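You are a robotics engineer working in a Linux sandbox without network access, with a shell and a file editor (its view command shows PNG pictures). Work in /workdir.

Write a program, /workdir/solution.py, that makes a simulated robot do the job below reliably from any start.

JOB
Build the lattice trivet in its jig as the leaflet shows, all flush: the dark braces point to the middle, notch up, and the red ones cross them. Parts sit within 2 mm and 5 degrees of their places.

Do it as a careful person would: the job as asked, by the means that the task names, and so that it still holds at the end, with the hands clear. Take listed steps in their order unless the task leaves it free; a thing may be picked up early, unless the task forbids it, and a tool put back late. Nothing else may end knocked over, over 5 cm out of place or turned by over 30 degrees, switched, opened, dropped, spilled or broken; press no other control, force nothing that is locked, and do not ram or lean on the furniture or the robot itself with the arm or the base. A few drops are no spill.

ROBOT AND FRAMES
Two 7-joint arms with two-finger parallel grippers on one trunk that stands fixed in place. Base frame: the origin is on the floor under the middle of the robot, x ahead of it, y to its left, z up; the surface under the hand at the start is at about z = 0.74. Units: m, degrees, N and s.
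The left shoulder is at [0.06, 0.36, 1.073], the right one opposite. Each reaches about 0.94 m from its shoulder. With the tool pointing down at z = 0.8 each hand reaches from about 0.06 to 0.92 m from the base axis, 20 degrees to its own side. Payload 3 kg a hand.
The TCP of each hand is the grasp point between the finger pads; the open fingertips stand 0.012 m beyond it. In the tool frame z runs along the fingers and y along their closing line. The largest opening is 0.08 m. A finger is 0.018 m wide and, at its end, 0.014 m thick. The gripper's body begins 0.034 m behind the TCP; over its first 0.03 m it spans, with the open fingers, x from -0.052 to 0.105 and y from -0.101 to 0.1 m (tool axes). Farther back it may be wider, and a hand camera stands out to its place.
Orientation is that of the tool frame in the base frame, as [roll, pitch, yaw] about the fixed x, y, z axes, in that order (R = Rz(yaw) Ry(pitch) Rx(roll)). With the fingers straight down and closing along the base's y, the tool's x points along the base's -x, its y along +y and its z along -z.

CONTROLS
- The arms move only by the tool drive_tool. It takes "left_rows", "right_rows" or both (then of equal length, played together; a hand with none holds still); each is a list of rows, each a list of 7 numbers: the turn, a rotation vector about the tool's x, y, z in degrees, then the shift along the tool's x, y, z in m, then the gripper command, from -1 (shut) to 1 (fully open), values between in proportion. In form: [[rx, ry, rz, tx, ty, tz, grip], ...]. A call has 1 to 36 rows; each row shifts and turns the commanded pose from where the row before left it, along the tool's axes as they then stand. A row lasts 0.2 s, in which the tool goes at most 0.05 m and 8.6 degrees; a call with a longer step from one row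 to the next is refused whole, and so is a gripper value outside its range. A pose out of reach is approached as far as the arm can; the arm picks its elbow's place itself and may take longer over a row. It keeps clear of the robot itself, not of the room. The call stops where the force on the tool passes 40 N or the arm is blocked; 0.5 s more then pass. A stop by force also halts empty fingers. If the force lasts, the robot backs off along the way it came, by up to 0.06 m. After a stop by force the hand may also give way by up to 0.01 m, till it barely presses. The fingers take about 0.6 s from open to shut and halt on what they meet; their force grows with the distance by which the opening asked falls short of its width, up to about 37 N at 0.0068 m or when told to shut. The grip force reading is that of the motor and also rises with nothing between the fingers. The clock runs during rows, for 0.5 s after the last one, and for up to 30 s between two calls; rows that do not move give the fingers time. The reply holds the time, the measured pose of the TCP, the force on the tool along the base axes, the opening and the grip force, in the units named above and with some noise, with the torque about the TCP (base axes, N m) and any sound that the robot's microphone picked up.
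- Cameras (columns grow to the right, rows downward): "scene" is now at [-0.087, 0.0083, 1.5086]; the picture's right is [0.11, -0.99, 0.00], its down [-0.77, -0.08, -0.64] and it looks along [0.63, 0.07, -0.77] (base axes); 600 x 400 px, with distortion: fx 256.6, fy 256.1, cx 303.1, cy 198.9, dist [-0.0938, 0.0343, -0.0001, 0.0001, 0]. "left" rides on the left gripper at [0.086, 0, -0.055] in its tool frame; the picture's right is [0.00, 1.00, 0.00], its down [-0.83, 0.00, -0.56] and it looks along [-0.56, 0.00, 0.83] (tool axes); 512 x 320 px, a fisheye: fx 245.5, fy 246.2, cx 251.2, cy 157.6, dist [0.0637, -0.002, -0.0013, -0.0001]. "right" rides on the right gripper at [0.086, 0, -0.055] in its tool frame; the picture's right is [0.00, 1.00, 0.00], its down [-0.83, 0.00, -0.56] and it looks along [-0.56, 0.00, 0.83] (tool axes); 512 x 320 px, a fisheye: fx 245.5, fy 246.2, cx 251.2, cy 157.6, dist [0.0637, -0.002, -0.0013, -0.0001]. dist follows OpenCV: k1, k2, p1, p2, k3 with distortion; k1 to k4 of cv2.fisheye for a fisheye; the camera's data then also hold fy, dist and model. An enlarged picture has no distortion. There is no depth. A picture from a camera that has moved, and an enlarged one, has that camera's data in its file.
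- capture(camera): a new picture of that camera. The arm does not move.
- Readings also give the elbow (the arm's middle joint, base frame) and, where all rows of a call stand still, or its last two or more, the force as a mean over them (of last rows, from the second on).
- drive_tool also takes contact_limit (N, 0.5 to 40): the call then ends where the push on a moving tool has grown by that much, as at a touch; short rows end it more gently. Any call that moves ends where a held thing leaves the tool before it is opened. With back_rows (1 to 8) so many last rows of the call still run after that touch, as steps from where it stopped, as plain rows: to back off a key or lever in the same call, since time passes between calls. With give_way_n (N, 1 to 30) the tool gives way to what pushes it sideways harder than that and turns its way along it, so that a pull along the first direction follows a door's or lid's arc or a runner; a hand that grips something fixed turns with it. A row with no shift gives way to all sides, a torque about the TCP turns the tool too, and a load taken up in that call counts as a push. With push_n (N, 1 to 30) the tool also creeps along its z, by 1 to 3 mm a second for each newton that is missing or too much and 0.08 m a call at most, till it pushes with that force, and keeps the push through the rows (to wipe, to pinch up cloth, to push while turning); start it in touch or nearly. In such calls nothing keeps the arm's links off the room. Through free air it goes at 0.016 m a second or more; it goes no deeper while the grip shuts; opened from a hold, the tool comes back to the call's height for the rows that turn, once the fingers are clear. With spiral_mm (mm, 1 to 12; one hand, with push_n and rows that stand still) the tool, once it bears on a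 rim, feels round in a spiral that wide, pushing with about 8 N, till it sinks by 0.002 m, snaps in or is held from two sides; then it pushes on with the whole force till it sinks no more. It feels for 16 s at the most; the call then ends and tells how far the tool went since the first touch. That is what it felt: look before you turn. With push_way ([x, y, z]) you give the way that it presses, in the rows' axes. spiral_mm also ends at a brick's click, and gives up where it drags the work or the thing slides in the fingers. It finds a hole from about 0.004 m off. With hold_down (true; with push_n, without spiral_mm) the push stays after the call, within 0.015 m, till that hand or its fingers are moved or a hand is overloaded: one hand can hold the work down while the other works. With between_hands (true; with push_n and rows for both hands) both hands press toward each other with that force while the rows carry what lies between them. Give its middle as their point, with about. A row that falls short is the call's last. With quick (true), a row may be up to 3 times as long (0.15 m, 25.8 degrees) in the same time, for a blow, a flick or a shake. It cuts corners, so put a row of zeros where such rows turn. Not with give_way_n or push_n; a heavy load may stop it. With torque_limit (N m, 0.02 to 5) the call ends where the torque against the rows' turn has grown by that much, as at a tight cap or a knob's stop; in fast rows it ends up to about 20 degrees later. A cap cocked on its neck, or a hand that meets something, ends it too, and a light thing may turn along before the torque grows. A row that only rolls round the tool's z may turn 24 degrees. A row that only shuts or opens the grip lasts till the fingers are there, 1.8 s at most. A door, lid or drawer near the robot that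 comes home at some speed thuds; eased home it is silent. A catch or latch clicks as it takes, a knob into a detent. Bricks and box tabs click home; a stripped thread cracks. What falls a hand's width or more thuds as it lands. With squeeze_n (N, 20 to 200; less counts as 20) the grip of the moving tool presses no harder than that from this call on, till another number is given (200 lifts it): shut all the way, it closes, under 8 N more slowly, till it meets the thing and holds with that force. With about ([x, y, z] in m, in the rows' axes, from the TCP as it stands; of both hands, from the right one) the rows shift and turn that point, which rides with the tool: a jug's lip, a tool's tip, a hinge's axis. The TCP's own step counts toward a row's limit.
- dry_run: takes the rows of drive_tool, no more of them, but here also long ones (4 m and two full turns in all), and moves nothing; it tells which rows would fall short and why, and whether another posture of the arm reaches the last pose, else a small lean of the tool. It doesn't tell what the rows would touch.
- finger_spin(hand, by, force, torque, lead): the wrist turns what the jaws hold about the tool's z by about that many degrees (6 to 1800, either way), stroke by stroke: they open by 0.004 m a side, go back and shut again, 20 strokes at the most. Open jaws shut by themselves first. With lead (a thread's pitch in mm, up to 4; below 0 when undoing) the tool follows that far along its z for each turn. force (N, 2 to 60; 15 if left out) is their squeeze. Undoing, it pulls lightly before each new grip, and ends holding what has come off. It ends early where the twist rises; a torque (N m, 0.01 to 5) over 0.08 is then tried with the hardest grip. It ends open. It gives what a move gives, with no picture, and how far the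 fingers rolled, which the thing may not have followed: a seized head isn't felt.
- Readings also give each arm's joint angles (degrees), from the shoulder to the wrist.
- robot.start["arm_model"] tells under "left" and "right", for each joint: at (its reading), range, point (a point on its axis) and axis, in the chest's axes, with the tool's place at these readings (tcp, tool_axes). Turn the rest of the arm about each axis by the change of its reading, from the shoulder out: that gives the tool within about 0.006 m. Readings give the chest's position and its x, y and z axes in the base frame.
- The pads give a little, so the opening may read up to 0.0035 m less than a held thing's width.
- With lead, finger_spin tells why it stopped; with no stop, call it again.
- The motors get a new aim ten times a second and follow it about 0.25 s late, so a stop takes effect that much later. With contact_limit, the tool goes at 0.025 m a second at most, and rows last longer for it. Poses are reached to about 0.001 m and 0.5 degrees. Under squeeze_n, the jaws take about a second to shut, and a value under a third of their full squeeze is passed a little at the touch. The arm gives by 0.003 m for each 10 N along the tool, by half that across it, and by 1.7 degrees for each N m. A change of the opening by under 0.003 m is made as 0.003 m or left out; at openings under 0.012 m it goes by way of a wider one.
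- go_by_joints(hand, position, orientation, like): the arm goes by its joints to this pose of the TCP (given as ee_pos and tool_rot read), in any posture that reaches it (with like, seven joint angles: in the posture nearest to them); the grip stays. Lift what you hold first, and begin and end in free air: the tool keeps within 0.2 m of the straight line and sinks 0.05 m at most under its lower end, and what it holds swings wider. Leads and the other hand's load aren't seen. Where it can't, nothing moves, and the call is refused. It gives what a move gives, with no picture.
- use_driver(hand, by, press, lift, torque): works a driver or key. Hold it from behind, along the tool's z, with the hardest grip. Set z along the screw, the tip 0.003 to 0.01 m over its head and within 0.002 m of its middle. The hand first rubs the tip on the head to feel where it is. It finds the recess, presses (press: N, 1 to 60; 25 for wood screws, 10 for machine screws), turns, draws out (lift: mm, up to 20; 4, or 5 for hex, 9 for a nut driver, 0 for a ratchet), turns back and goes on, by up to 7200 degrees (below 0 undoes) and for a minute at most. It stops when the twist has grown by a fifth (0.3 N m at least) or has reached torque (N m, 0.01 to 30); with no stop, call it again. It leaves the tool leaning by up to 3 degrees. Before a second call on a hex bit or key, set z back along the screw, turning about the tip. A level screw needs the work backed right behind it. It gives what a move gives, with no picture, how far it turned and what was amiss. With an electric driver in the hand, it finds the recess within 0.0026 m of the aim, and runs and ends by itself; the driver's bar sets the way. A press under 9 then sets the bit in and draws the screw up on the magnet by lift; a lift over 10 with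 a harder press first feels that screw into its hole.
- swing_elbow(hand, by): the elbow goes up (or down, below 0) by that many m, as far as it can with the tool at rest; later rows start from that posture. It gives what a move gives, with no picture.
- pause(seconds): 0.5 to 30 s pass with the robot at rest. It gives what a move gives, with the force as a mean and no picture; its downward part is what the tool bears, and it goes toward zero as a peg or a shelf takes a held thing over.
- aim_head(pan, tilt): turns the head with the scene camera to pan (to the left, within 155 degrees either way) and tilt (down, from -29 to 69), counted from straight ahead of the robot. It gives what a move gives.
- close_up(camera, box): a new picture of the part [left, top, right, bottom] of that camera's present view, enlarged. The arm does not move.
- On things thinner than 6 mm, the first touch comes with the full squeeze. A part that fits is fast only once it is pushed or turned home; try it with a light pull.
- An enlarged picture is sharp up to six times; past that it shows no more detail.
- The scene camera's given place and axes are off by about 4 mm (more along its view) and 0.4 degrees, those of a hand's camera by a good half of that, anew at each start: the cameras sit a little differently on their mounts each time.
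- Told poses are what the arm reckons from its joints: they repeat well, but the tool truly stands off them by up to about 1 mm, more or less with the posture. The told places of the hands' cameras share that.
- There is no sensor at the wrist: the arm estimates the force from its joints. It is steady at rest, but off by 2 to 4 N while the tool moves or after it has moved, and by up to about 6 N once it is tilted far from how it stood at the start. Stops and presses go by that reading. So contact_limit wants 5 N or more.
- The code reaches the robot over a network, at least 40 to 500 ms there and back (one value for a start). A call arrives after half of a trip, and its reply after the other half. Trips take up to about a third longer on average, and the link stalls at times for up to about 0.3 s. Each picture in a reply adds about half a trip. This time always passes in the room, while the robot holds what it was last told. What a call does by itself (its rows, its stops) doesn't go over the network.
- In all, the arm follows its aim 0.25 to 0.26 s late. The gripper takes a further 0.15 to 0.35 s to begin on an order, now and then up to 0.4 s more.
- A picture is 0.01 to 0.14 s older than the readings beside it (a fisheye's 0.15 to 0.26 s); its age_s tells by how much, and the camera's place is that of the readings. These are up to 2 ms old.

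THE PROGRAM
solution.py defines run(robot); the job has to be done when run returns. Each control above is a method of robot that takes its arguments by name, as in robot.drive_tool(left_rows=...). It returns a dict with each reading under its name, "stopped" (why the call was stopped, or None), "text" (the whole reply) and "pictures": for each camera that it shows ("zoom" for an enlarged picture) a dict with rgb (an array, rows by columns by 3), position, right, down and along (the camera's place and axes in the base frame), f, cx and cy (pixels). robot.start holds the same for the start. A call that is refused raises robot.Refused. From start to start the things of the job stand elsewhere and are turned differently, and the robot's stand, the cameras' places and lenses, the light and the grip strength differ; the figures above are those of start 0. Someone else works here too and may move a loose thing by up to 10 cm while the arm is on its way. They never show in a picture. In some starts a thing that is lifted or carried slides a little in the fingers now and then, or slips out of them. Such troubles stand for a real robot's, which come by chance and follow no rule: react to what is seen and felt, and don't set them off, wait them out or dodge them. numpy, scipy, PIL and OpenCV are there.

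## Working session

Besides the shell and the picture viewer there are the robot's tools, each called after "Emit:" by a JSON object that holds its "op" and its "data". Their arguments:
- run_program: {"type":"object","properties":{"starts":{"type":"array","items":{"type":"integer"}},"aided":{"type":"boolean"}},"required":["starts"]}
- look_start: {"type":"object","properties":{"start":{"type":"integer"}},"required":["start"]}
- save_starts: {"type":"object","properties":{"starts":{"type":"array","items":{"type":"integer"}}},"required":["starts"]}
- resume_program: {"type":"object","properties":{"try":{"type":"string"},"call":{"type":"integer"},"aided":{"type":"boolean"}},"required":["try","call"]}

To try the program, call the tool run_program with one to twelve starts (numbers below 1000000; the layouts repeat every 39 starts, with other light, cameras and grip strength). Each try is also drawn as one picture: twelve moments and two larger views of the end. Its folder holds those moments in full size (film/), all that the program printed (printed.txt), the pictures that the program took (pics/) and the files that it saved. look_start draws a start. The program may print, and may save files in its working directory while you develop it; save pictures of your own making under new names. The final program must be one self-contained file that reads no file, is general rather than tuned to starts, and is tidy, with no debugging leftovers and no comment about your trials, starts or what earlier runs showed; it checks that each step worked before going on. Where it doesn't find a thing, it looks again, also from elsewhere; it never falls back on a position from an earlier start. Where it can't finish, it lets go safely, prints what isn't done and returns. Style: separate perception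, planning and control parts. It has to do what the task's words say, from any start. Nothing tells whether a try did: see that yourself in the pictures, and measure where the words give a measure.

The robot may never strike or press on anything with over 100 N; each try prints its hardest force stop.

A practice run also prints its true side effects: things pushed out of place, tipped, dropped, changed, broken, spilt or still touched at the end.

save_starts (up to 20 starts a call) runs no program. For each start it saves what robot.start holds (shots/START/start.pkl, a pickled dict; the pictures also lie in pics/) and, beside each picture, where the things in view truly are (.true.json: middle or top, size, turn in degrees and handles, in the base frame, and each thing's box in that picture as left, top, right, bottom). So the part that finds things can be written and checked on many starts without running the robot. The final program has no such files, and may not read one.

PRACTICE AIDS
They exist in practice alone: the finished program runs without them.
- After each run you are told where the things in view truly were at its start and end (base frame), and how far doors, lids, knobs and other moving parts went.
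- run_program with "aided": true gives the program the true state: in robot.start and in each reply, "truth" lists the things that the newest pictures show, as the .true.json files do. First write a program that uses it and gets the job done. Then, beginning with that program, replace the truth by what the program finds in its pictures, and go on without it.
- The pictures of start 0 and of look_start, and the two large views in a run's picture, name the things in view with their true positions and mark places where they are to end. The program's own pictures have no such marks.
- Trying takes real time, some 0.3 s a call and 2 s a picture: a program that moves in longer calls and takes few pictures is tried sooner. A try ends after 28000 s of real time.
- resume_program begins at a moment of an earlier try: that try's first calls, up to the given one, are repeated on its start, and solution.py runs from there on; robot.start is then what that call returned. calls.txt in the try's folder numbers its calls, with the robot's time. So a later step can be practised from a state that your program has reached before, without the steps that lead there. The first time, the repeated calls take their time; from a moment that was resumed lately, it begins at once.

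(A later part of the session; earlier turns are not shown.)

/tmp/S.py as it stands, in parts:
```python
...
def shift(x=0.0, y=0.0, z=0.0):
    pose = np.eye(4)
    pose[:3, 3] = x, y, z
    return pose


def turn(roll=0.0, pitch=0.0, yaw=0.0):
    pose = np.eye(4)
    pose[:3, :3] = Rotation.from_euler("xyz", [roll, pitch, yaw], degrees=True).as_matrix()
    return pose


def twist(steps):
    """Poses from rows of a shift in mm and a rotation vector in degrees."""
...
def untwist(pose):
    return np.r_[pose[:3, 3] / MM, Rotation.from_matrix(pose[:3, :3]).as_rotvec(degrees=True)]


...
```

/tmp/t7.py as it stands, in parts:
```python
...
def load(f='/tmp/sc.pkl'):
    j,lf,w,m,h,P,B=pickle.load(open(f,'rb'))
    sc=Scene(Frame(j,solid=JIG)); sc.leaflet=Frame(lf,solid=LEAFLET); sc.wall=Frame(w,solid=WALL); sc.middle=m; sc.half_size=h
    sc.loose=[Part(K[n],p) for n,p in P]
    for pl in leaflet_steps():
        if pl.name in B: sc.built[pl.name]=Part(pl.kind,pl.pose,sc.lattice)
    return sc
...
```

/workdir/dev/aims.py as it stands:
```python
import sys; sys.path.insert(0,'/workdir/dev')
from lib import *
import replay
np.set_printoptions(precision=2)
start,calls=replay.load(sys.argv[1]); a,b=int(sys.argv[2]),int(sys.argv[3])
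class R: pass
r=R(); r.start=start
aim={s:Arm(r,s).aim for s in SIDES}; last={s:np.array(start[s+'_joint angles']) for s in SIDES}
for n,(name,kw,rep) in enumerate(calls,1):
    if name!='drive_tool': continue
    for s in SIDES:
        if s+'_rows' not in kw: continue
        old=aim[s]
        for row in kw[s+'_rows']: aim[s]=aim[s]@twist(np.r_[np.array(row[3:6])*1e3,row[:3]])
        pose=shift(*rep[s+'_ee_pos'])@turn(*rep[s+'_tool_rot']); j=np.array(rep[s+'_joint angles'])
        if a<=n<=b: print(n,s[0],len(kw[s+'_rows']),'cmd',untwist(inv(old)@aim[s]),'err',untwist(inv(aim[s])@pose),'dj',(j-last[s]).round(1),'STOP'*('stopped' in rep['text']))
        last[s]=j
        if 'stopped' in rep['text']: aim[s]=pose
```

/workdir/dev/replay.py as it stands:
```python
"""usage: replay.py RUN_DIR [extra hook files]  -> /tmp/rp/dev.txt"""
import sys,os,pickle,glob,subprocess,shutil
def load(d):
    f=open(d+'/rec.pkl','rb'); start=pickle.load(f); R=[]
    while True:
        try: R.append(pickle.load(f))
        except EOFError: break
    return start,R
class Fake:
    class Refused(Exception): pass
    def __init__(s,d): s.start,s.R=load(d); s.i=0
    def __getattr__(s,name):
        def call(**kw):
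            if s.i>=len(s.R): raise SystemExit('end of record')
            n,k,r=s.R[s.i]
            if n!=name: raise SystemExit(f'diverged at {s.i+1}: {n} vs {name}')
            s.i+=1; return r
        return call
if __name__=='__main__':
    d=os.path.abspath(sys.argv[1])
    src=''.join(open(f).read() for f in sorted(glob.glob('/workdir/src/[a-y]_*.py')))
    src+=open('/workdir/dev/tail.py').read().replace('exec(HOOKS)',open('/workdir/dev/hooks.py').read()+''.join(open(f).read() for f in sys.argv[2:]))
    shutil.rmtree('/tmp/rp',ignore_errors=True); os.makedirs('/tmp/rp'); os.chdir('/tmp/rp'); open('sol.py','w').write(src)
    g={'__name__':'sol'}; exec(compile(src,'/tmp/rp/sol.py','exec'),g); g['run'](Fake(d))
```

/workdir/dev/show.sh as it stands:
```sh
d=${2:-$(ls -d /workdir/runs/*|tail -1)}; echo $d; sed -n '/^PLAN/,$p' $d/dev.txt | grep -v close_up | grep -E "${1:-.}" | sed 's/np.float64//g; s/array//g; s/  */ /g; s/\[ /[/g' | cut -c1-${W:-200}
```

View /tmp/m.png

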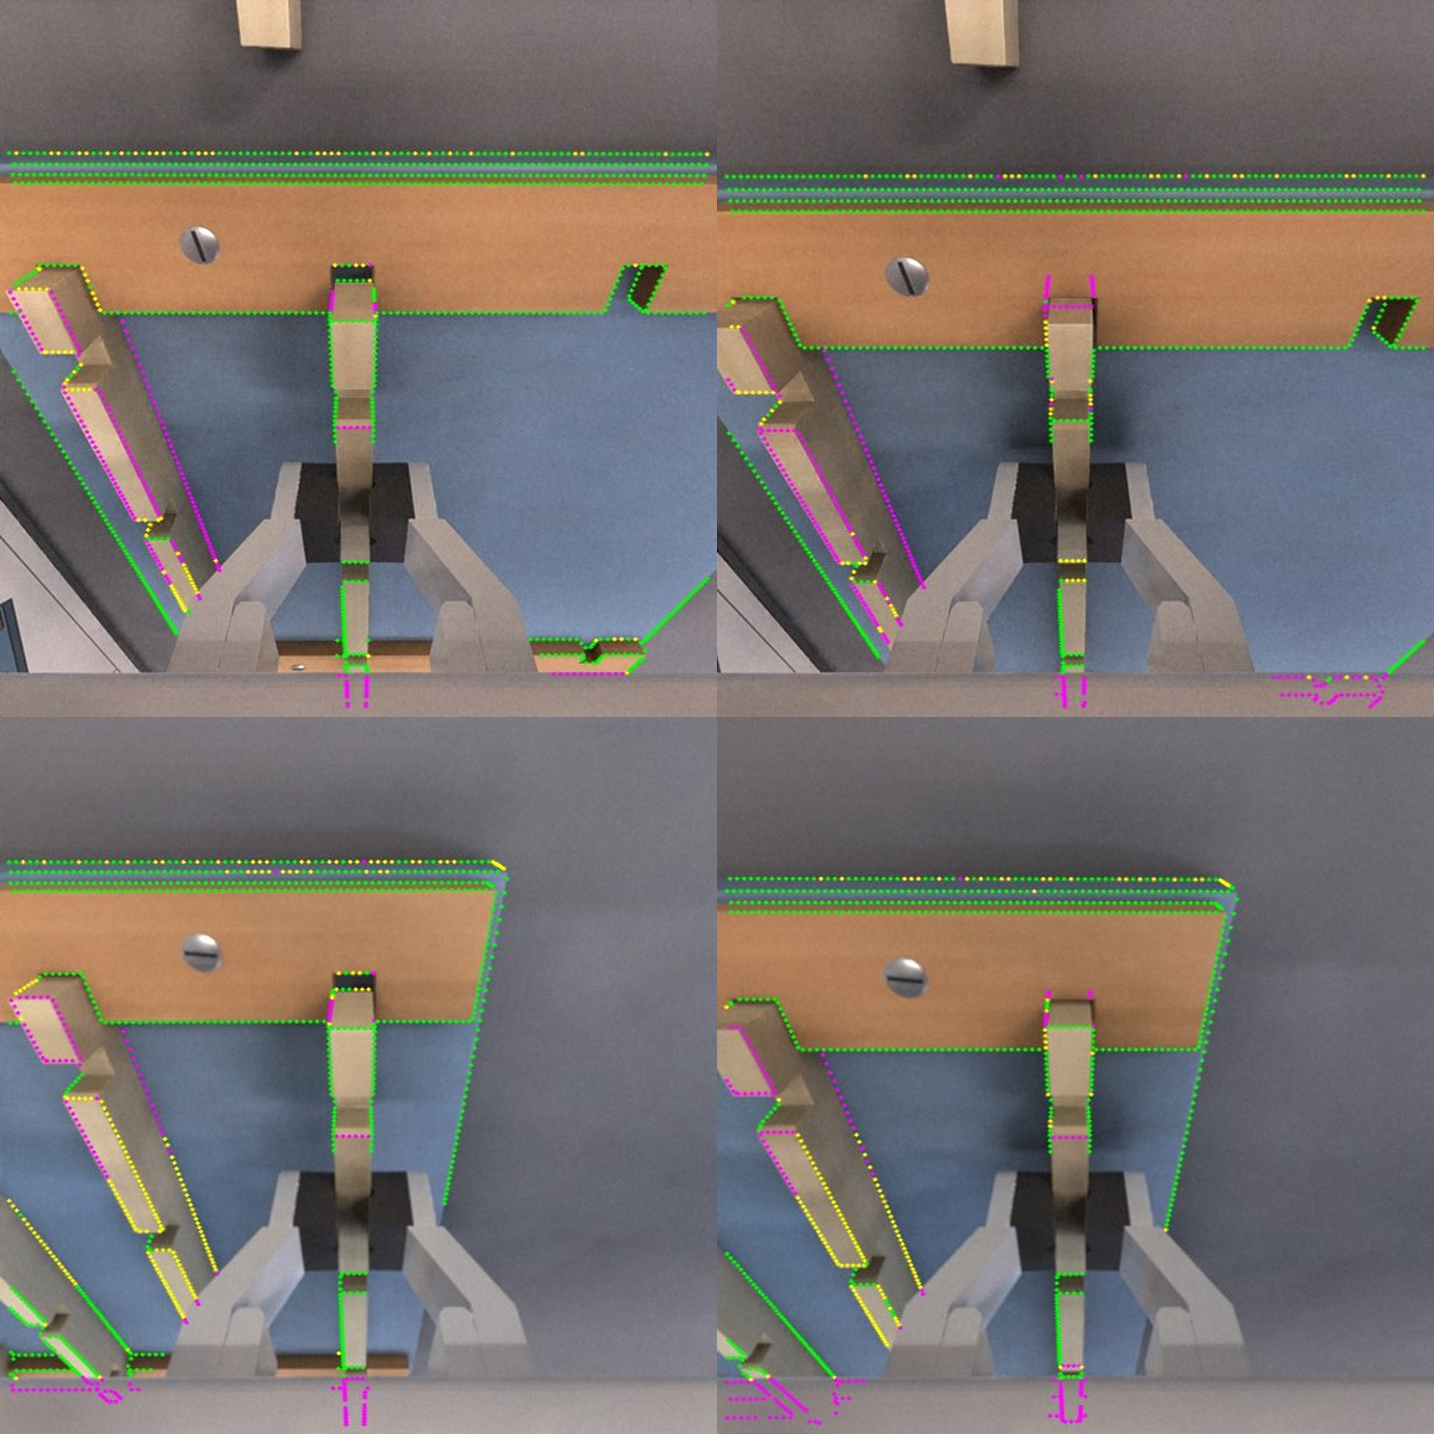

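```bash
cd /workdir; cat > /tmp/t9.py <<'EOF'
import numpy as np
np.set_printoptions(precision=2,suppress=True,linewidth=200)
r=np.load('/tmp/rows.npy')
for j,n in enumerate('x y z rx ry rz'.split()):
    b=r[:,j]; J=r[:,j]-r[:,6+j]
    e=np.array([-9,-.9,-.6,-.3,0,.3,.6,.9,9])*(1 if j<3 else .5)
    print(n,'resid sd %.2f jump sd %.2f corr %.2f'%(b.std(),J.std(),np.corrcoef(b,J)[0,1]),' | '.join(f'{((b>l)&(b<=h)).sum()}: {J[(b>l)&(b<=h)].mean():.2f}±{J[(b>l)&(b<=h)].std():.2f}' for l,h in zip(e,e[1:]) if ((b>l)&(b<=h)).any()))
print(np.histogram(np.abs(r[:,1]-r[:,7]),[0,.15,.3,.45,.6,.8,1,1.5,9])[0])
EOF
python3 /tmp/t9.py; python3 dev/aims.py runs/018_start4 133 138;  python3 dev/aims.py runs/018_start4 150 155
```

```text
x resid sd 7.90 jump sd 0.53 corr -0.12 35: -0.00±0.35 | 8: -0.22±0.35 | 17: -0.04±0.31 | 12: 0.17±0.39 | 17: -0.03±0.24 | 15: 0.08±0.33 | 11: -0.05±0.33 | 42: 0.15±0.32
y resid sd 1.69 jump sd 0.34 corr 0.10 42: -0.08±0.34 | 10: -0.13±0.35 | 11: -0.01±0.28 | 21: 0.02±0.37 | 20: -0.04±0.32 | 12: 0.08±0.30 | 8: 0.01±0.14 | 34: 0.11±0.33
z resid sd 17.46 jump sd 0.76 corr -0.55 36: -0.17±0.52 | 13: -0.08±0.38 | 14: -0.04±0.27 | 23: -0.01±0.36 | 18: 0.02±0.46 | 22: 0.10±0.46 | 4: 0.29±0.37 | 22: 0.04±0.37
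rx resid sd 0.25 jump sd 0.04 corr -0.09 7: 0.01±0.04 | 10: -0.00±0.06 | 34: 0.00±0.01 | 36: 0.00±0.03 | 33: 0.01±0.02 | 27: -0.01±0.06 | 10: 0.00±0.00 | 2: -0.00±0.00
ry resid sd 4.72 jump sd 0.05 corr -0.00 10: 0.01±0.03 | 11: 0.00±0.00 | 28: 0.00±0.07 | 44: -0.00±0.03 | 32: 0.01±0.04 | 26: -0.02±0.09 | 5: 0.00±0.00 | 2: 0.00±0.00
rz resid sd 0.46 jump sd 0.03 corr -0.08 19: 0.00±0.00 | 8: 0.00±0.00 | 23: -0.00±0.02 | 25: 0.00±0.04 | 26: 0.00±0.03 | 22: -0.00±0.02 | 18: -0.01±0.02 | 18: -0.01±0.03
[65 41 25 12 10  6  0  0]
133 r 3 cmd [-1.72 -0.   27.99  0.   -2.01 -0.  ] err [-0.41 -1.05  1.12  0.09 -0.13 -0.12] dj [-0.2  3.3  0.  -0.2  3.1 -4.2 -2.8] 
135 r 3 cmd [ 0.    0.48 -0.   -0.    0.   -0.  ] err [-0.51 -0.13  0.62  0.1  -0.13 -0.02] dj [ 0.  -0.1  0.1  0.2 -0.1  0.   0.1] 
136 r 3 cmd [ 0.   -0.92  1.09  0.    0.   -0.29] err [-0.39 -0.    0.63  0.09 -0.13  0.07] dj [-0.1  0.1  0.  -0.2 -0.1 -0.1 -0.1] 
137 r 2 cmd [ 0.17 -0.02  6.5  -0.   -0.    0.  ] err [-1.   -1.08 -2.36  0.29  0.17  0.17] dj [ 0.4  0.7 -0.3 -0.4 -0.3 -0.2  0.5] 
138 r 4 cmd [ 2.39  0.    2.39 -0.01  1.6   0.01] err [-1.26 -1.58 -4.72  0.4  -0.53  0.07] dj [ 0.6  0.  -0.7 -0.2 -0.7  0.5  0.6] 
150 r 3 cmd [ 1.13 -0.    8.41  0.   -0.    0.  ] err [ 0.61  0.4   7.29 -0.51  0.7   0.02] dj [-0.2  0.9  0.   0.  -0.1 -0.8 -0.1] 
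152 r 3 cmd [-1.16  0.    0.    0.   -0.62  0.  ] err [ 0.43  0.3   6.83 -0.51  0.52  0.02] dj [-0.6  0.   0.6  0.1  0.6 -0.6 -0.5] 
153 r 3 cmd [-0.    0.34 -0.   -0.    0.    0.  ] err [ 0.54  0.26  7.12 -0.51  0.52  0.02] dj [ 0.   0.   0.   0.1 -0.1  0.   0. ] 
154 r 2 cmd [ 0.24 -0.02  6.5  -0.    0.    0.  ] err [ 0.56  0.34  7.32 -0.51  0.52  0.02] dj [ 0.   0.9  0.  -0.3 -0.1 -0.6  0.1] 
155 r 4 cmd [ 2.43  0.01  2.36 -0.01  1.6   0.  ] err [ 0.21  0.14  6.29 -0.4  -0.28  0.01] dj [ 0.5  0.1 -0.6 -0.1 -0.7  0.3  0.6] 
```

```bash
cd /workdir; cat > /tmp/t8.py <<'EOF'
import sys; sys.path.insert(0,'/workdir/dev')
from lib import *
from replay import load
import os
if not os.path.exists('/tmp/drv.pkl'):
  D=[]
  for d in sorted(glob.glob('/workdir/runs/018*')):
    st,R=load(d); D.append([(n,k,{a:b for a,b in r.items() if a!='pictures'}) for n,k,r in R])
  pickle.dump(D,open('/tmp/drv.pkl','wb'))
D=pickle.load(open('/tmp/drv.pkl','rb'))
T=[]
for R in D:
    seq=[]; 
    for n,k,r in R:
        if n!='drive_tool': continue
        s='left' if 'left_rows' in k else 'right'; rw=np.array(k[s+'_rows'])
        p=shift(*r[f'{s}_ee_pos'])@turn(*r[f'{s}_tool_rot']); stop=r['stopped'] or 'stopped' in r['text']
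        step=np.eye(4)
        for x in rw: step=step@twist(np.r_[x[3:6]*1e3,x[:3]])
        kind='low' if k.get('contact_limit')==7 else 'hop' if len(rw)==3 and not k.get('contact_limit') else 'o'
        if stop or 'push_n' in k or abs(r[s+'_wrist_force'][2])>3.5 or not seq or seq[-1][0]!=s: seq=[(s,p,None,'o')]; continue
        e=untwist(inv(seq[-1][1]@step)@p); seq.append((s,p,e,kind))
        if kind=='low' and len(seq)>2 and seq[-2][3]=='hop': T.append(np.r_[seq[-2][2],e,len(rw),norm(untwist(step)[:3])])
T=np.array(T); print(len(T))
for j in range(6): print(j,T[:,j].std().round(2),T[:,6+j].std().round(2),np.corrcoef(T[:,j],T[:,6+j])[0,1].round(2))
for n in np.unique(T[:,12]): m=T[:,12]==n; print(n,m.sum(),T[m,6:9].mean(0),T[m,6:9].std(0))
print(np.sort(T[:,7]).round(1))
EOF
python3 /tmp/t8.py
```

```text
151
0 0.48 0.46 0.33
1 0.33 0.34 -0.35
2 0.87 0.48 0.24
3 0.09 0.04 -0.08
4 0.22 0.04 -0.07
5 0.09 0.03 -0.09
2.0 62 [-0.075  0.017 -0.01 ] [0.559 0.28  0.603]
5.0 43 [ 0.076  0.023 -0.166] [0.347 0.335 0.329]
6.0 46 [ 0.005 -0.014  0.049] [0.386 0.401 0.375]
[-1.  -0.9 -0.8 -0.8 -0.7 -0.7 -0.6 -0.6 -0.6 -0.5 -0.5 -0.5 -0.5 -0.5 -0.5 -0.4 -0.4 -0.4 -0.4 -0.4 -0.4 -0.4 -0.3 -0.3 -0.3 -0.3 -0.3 -0.3 -0.3 -0.2 -0.2 -0.2 -0.2 -0.2 -0.2 -0.2 -0.2 -0.2 -0.1
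 -0.1 -0.1 -0.1 -0.1 -0.1 -0.1 -0.1 -0.1 -0.1 -0.1 -0.1 -0.1 -0.1 -0.1 -0.1 -0.1 -0.1 -0.1 -0.1 -0.  -0.  -0.  -0.  -0.  -0.  -0.  -0.  -0.  -0.  -0.   0.   0.   0.   0.   0.   0.   0.   0.   0.
  0.   0.   0.   0.   0.1  0.1  0.1  0.1  0.1  0.1  0.1  0.1  0.1  0.1  0.1  0.1  0.1  0.1  0.1  0.1  0.1  0.1  0.1  0.2  0.2  0.2  0.2  0.2  0.2  0.2  0.2  0.2  0.2  0.2  0.2  0.2  0.2  0.2  0.3
  0.3  0.3  0.3  0.3  0.3  0.3  0.3  0.3  0.3  0.3  0.3  0.3  0.3  0.3  0.4  0.4  0.4  0.4  0.4  0.4  0.4  0.4  0.4  0.4  0.5  0.5  0.5  0.5  0.6  0.6  0.6  0.7  1.   1. ]
```

```bash
cd /workdir; cat >> /tmp/t8.py <<'EOF'
T=[]
for R in D:
    last=None
    for n,k,r in R:
        if n!='drive_tool': continue
        s='left' if 'left_rows' in k else 'right'; rw=np.array(k[s+'_rows'])
        p=shift(*r[f'{s}_ee_pos'])@turn(*r[f'{s}_tool_rot']); stop=r['stopped'] or 'stopped' in r['text']; j=np.array(r[s+'_joint angles'])
        step=np.eye(4)
        for x in rw: step=step@twist(np.r_[x[3:6]*1e3,x[:3]])
        if last and last[0]==s and k.get('contact_limit')==7 and not stop and abs(r[s+'_wrist_force'][2])<3.5 and len(last[2])==3:
            T.append(np.r_[last[2][1,3:5]*1e3,last[2][1,2],untwist(inv(last[1]@step)@p)[:2],len(rw),np.abs(j-last[3])[[0,2]].sum(),untwist(step)[2]])
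        last=(s,p,rw,j)
T=np.array(T)
for a in (0,1):
  for sg in (-1,0,1):
    m=np.sign(T[:,a].round())==sg; print('axis',a,'run-up dir',sg,m.sum(),T[m,3+a].mean().round(2),T[m,3+a].std().round(2))
m=(np.abs(T[:,:3]).max(1)<.5); print('vertical only',m.sum(),T[m,3:5].std(0))
for lo,hi in((0,.15),(.15,.4),(.4,1),(1,9)):
    m=(T[:,6]>=lo)&(T[:,6]<hi); print('nullspace',lo,m.sum(),T[m,3:5].std(0))
EOF
python3 /tmp/t8.py | tail -11
```

```text
axis 0 run-up dir -1 27 -0.05 0.3
axis 0 run-up dir 0 86 0.01 0.3
axis 0 run-up dir 1 38 -0.02 0.75
axis 1 run-up dir -1 36 -0.11 0.33
axis 1 run-up dir 0 76 0.05 0.32
axis 1 run-up dir 1 39 0.05 0.34
vertical only 33 [0.349 0.335]
nullspace 0 27 [0.813 0.373]
nullspace 0.15 44 [0.264 0.234]
nullspace 0.4 34 [0.354 0.332]
nullspace 1 45 [0.381 0.386]
```

```bash
cd /workdir; W=230 bash dev/show.sh '.' runs/018_start3 | awk '/PLAN upper bar 3/{n++} n==1' | cut -c1-215 | head -48;  W=200 bash dev/show.sh '.' runs/018_start6 | awk '/PLAN upper bar 4/{f=1} f' | cut -c1-175 | grep -v '^ #2[01].*w 0.0 $' | head -48
```

```text
PLAN upper bar 3 left 0.95 [624.15 243.76] pick [180, 0, -4] put [624.72 -108.67] [180, 0, 180] 24
 #193 t=322.6 l n=10 [685.4 239.9 808.1] [179.8, 0.1, -3.9] F [-2.3, -0.3, -0.8] w 0.0239 
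 SETTLE [-0.01 0.6 0.6 -0. -0. -0.32] 180 0.94 [0.69 1.22 0.14 0.12]
 #195 t=324.1 l n=3 [685.3 239.6 775.2] [179.6, -0.1, -4.8] F [0.2, 1.0, 0.1] w 0.0239 
 #196 t=325.6 l n=5 [685.7 239.5 761.9] [179.6, -0.1, -4.7] F [-1.0, 1.4, 0.2] w 0.0239 
 #197 t=326.8 l n=1 [685.7 239.4 761.9] [179.6, -0.1, -4.7] F [-1.0, 1.0, 1.0] w 0.0071 
 #198 t=327.9 l n=3 [684.9 239.9 811.6] [179.6, -0.1, -4.7] F [-1.7, 0.4, -1.8] w 0.0071 
 #199 t=335.7 l n=36 [562.7 -107.7 813.7] [-179.5, -0.1, 179.6] F [-0.8, 0.9, -1.2] w 0.0071 
 #200 t=336.6 l n=1 [562.7 -107.7 813.6] [-179.6, -0.1, -179.9] F [-2.1, 0.7, -0.8] w 0.0071 
 SIGHT h [8.27 -0.16 2.61 0.08 2.99 0.4 ] arm [0.43 -0.48 -0.2 0.02] part-goal [9.48 -0.25 -35.4 0.67 3.07 0.25] sup 0.51 0.89 lat [0.6 -0.39 -0.08]
 HEIGHTS [29.41 41.41]
 #202 t=338.7 l n=3 [571.5 -107.8 795.9] [179.8, 2.9, -179.9] F [-1.9, 0.6, -1.1] w 0.0071 
 SIGHT h [2.18 0.07 0.81 0.01 3.28 0.46] arm [0.48 -0.64 -0.26 0.06] part-goal [-6.05 -0.12 -22.22 -0.09 0.46 0.32] sup 0.58 0.88 lat [0.63 -0.36 -0.09]
 HEIGHTS [21.33 23.13]
 #204 t=340.8 l n=3 [564.7 -107.8 792.7] [179.9, 3.5, -179.9] F [-0.1, 0.4, -0.7] w 0.0071 
 #205 t=341.9 l n=3 [565.9 -107.6 793. ] [179.9, 3.5, -179.7] F [-1.6, -0.1, -1.0] w 0.0071 
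 #206 t=343.1 l n=3 [564.8 -107.8 793.2] [179.9, 3.5, -179.7] F [-0.3, 0.5, 0.2] w 0.0071 
 #207 t=344.2 l n=3 [565.8 -107.8 793.4] [179.9, 3.5, -179.7] F [-0.7, 0.5, -1.1] w 0.0071 
 #208 t=345.4 l n=3 [565.4 -107.7 793. ] [179.9, 3.5, -179.7] F [-1.9, 1.2, -0.3] w 0.0071 
 LINED 0 [-0.13 0.04 0.2 0.01 -0.14 0.01]
 #209 t=347.2 l n=8 [565.8 -107.6 781.9] [179.9, 3.4, -179.7] F [-1.2, 0.6, 1.0] w 0.0071 stopped in row 7 (left hand): the force on the tool changed by as much as was asked; the c
 SIGHT h [1.64 -0.14 0.81 0.05 3.16 0.22] arm [0.47 -0.59 -0.26 0.15] part-goal [-1.03 0.25 -8.9 0.07 -0.16 -0.02] sup 0.65 0.9 lat [0.49 -0.3 -0.14]
 HEIGHTS [9.22 8.59]
 #211 t=356.0 l n=35 [566.1 -108.4 781.4] [179.7, 3.8, -179.9] F [-1.8, 4.4, 9.5] w 0.0071 
 WIGGLED
 SIGHT h [1.28 -0.12 0.65 0.05 3.39 0.19] arm [0.54 -0.42 -0.24 0.08] part-goal [-1.66 -0.44 -8.74 -0.01 -0.34 0.07] sup 0.68 0.89 lat [0.47 -0.43 -0.11]
 HEIGHTS [9.41 8.07]
 #213 t=364.8 l n=35 [566.3 -108.5 781. ] [179.7, 3.8, -179.9] F [-2.5, 4.8, 11.3] w 0.0071 
 WIGGLED
 SIGHT h [1.31 -0.13 0.46 0.07 3.48 0.19] arm [0.53 -0.34 -0.3 0.11] part-goal [-1.8 -0.49 -8.46 -0.02 -0.23 0.1 ] sup 0.68 0.89 lat [0.4 -0.45 -0.1 ]
 HEIGHTS [8.91 8.01]
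 #215 t=373.5 l n=35 [566.3 -108.2 780.6] [-179.9, 3.8, -179.8] F [-0.2, 5.3, 11.0] w 0.0071 
 WIGGLED
 SIGHT h [1.42 -0.12 0.26 0.19 3.53 0.25] arm [0.27 -0.48 -0.46 0.08] part-goal [-1.92 -0.39 -8.41 0.47 -0.2 0.06] sup 0.68 0.9 lat [0.41 -0.35 -0.08]
 HEIGHTS [8.8 8.02]
 #217 t=375.7 l n=2 [566.3 -108.2 780.5] [-179.8, 3.9, -179.7] F [-0.5, 6.7, 17.9] w 0.0071 
 RELEASE
 #218 t=377.6 l n=1 [566.2 -108. 780.7] [180.0, 3.7, -179.6] F [0.5, 1.2, 0.1] w 0.0141 
 #219 t=378.5 l n=2 [565.1 -107.8 795.1] [180.0, 3.7, -179.7] F [-1.3, 1.1, -1.4] w 0.0141 
 #220 t=379.3 l n=1 [566. -107.9 802.6] [180.0, 3.7, -179.7] F [-1.9, 1.3, -2.3] w 0.0141 
 #221 t=380.9 l n=5 [682.2 -108.2 801.2] [-179.8, -0.1, 179.7] F [-1.2, 0.7, -0.4] w 0.0 
 #222 t=383.4 l n=10 [683.5 -108.3 788.4] [-179.7, 0.0, 179.7] F [0.6, 3.0, 0.8] w 0.0 stopped in row 10 (left hand): the force on the tool changed by as much as was asked; the 
 #223 t=390.9 l n=35 [685.7 -111. 788.2] [-179.2, 0.5, 179.7] F [-5.3, 4.1, 31.5] w 0.0 
 WIGGLED
 PRESSED 7.2 left 0.1
 #224 t=391.9 l n=2 [685.2 -110.4 788.5] [-179.2, 0.5, 179.6] F [0.1, -0.9, 13.3] w 0.0 
 #225 t=392.8 l n=1 [682.8 -108.3 792.3] [-179.5, 0.1, 179.7] F [-1.2, 1.2, -0.4] w 0.0 
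SETBACK the left hand fell short
PLAN upper bar 4 left 1.93 [623.65 189.95] pick [180, 0, 1] put [625.21 127.56] [180, 0, 0] 14
 #203 t=377.7 l n=11 [685.5 191.4 808.9] [179.7, -0.2, 0.6] F [0.1, 1.3, -0.2] w 0.014 
 SETTLE [-0.35 -0.62 0.2 -0. -0. -0.27] 180 0.91 [0.72 1.19 0.13 0.21]
 #205 t=379.6 l n=3 [686. 189.9 775.8] [179.8, 0.1, 0.6] F [-0.4, 2.3, -0.2] w 0.014 
 #206 t=381.3 l n=5 [685.8 189.9 761.3] [179.8, 0.1, 0.6] F [-0.2, 2.1, 0.3] w 0.014 
 #207 t=382.6 l n=1 [685.7 190. 761.3] [179.8, 0.1, 0.6] F [-0.4, 2.1, 0.3] w 0.0073 
 #208 t=384.1 l n=3 [685.9 189.7 812.2] [179.8, 0.1, 0.6] F [0.4, 1.6, -0.2] w 0.0 stopped in row 3 (left hand): the held thing left the tool; the commanded pose is now the 
SETBACK a bar is not in the left hand
 #213 aim_head 
 #214 capture 
SURVEY leaflet [163.43 -76.28 0.36] 9 [('r', 180, [643, 456], 12), ('r', 180, [823, 390], 1), ('r', 180, [479, 378], 5), ('r', 180, [683, 381], -5), ('b', 180, [632, 190], 1),
PLAN upper bar 4 left 2.07 [631.8 189.67] pick [180, 0, 1] put [625.21 127.56] [180, 0, 0] 14
 #221 t=412.9 l n=36 [690.7 210.4 814.4] [179.9, 0.1, 5.7] F [0.0, 0.8, 0.0] w 0.014 
 #222 t=414.6 l n=5 [692.9 190.1 809.1] [179.9, 0.1, 0.9] F [-1.3, 1.0, -0.4] w 0.014 
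 SETTLE [-0.44 -0.74 0.17 0. 0. -0.35] 180 0.91 [0.72 1.19 0.2 0.2 ]
 #224 t=416.5 l n=3 [692.7 190.4 776. ] [179.9, 0.1, 0.9] F [-0.2, 0.7, -1.0] w 0.014 
 #225 t=417.8 l n=3 [693.2 189.4 776.1] [179.9, 0.1, 0.9] F [-0.2, 2.0, -0.6] w 0.014 
 #226 t=419.7 l n=6 [692.6 189.2 760.5] [179.9, 0.1, 0.9] F [0.9, 0.5, -1.0] w 0.014 
 #227 t=421.0 l n=1 [692.5 189.1 760.6] [179.9, 0.2, 0.5] F [0.8, 0.6, -0.8] w 0.0073 
 #228 t=422.3 l n=3 [692.8 189.4 812.2] [179.9, 0.1, 0.5] F [-0.6, 0.8, -0.6] w 0.0073 
 #229 t=423.9 l n=4 [685.3 127.5 811.4] [179.8, 0.1, 0.1] F [1.4, 1.6, -1.8] w 0.0073 
 SIGHT h [8.47 -0.05 0.03 0.04 1.57 0.31] arm [0.51 -0.14 -0.52 -0.27] part-goal [7.43 -0.11 -37.54 -0.04 1.58 -0.06] sup 0.36 0.87 lat [0.48 -0.5 0.01]
 HEIGHTS [34.43 40.61]
 #231 t=426.4 l n=3 [678.2 127.6 792.1] [179.8, 1.7, 0.2] F [0.6, 1.5, -2.3] w 0.0073 
 SIGHT h [9.16 0.13 2.12 -0.06 5.85 0.04] arm [0.66 -0.48 -0.53 -0.3 ] part-goal [1.85 0.05 -13. -0.08 4.27 -0.45] sup 0.38 0.87 lat [0.66 -0.58 0.07]
 HEIGHTS [4.65 21.34]
 #233 t=428.9 l n=3 [677.6 127.1 795.8] [179.9, 6.1, -0.5] F [0.6, 0.8, -1.9] w 0.0073 
 #234 t=430.1 l n=3 [677.6 127. 796.3] [179.9, 6.0, -0.1] F [0.6, 0.7, -2.1] w 0.0073 
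 #235 t=431.4 l n=3 [677.7 126.7 794.6] [179.9, 6.0, -0.1] F [0.7, 1.2, -1.9] w 0.0073 
 #236 t=432.8 l n=3 [677.8 127.2 794.6] [179.9, 6.0, -0.1] F [0.1, 0.9, -1.4] w 0.0073 
 LINED 0 [0.17 -0.09 0.58 -0.01 -0.03 -0.07]
 #237 t=434.7 l n=8 [678.5 127.6 784.7] [179.9, 5.9, 0.0] F [-0.6, 1.6, 2.3] w 0.0073 stopped in row 6 (left hand): the force on the tool changed by as much as was asked; the 
 SIGHT h [2.61 0.06 1.84 -0.05 6.62 -0.08] arm [0.59 -0.12 -0.72 -0.23] part-goal [-5.42 0.21 -9.61 0. 0.92 -0.29] sup 0.53 0.89 lat [0.51 -0.37 0.07]
 HEIGHTS [7.83 11.43]
 #239 t=443.6 l n=35 [679.3 127. 780.3] [179.6, 5.8, -0.3] F [0.6, 2.6, 10.7] w 0.0074 
 WIGGLED
 SIGHT h [-0.78 -0.08 1.66 0.13 6.96 0.11] arm [0.7 -0.2 -0.61 -0.21] part-goal [-7.77 0.11 -5.09 -0.14 1.4 0.19] sup 0.8 0.88 lat [0.27 -0.48 -0.12]
 HEIGHTS [2.38 7.87]
 #241 t=452.6 l n=35 [679.5 127. 780.1] [179.7, 5.8, -0.3] F [0.3, 1.9, 10.0] w 0.0074 
 WIGGLED
 SIGHT h [-1.04 -0.1 1.79 0.19 6.94 0.15] arm [0.71 -0.12 -0.63 -0.26] part-goal [-7.84 0.11 -4.83 0.08 1.38 0.21] sup 0.77 0.89 lat [0.27 -0.63 -0.11]
 HEIGHTS [2.17 7.56]
 #243 t=461.9 l n=35 [680. 126.9 779.6] [179.8, 5.7, -0.3] F [1.0, 0.7, 9.6] w 0.0075 
 WIGGLED
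 SIGHT h [-1.36 -0.09 1.97 0.21 6.94 0.24] arm [0.61 -0.28 -0.88 -0.25] part-goal [-7.74 -0.07 -4.41 0.16 1.42 0.31] sup 0.79 0.88 lat [0.45 -0.69 0.01]
 HEIGHTS [1.65 7.21]
 #245 t=464.5 l n=1 [680.1 126.9 779.6] [179.8, 5.7, -0.3] F [-0.7, 1.4, 13.6] w 0.0075 
 RELEASE
```

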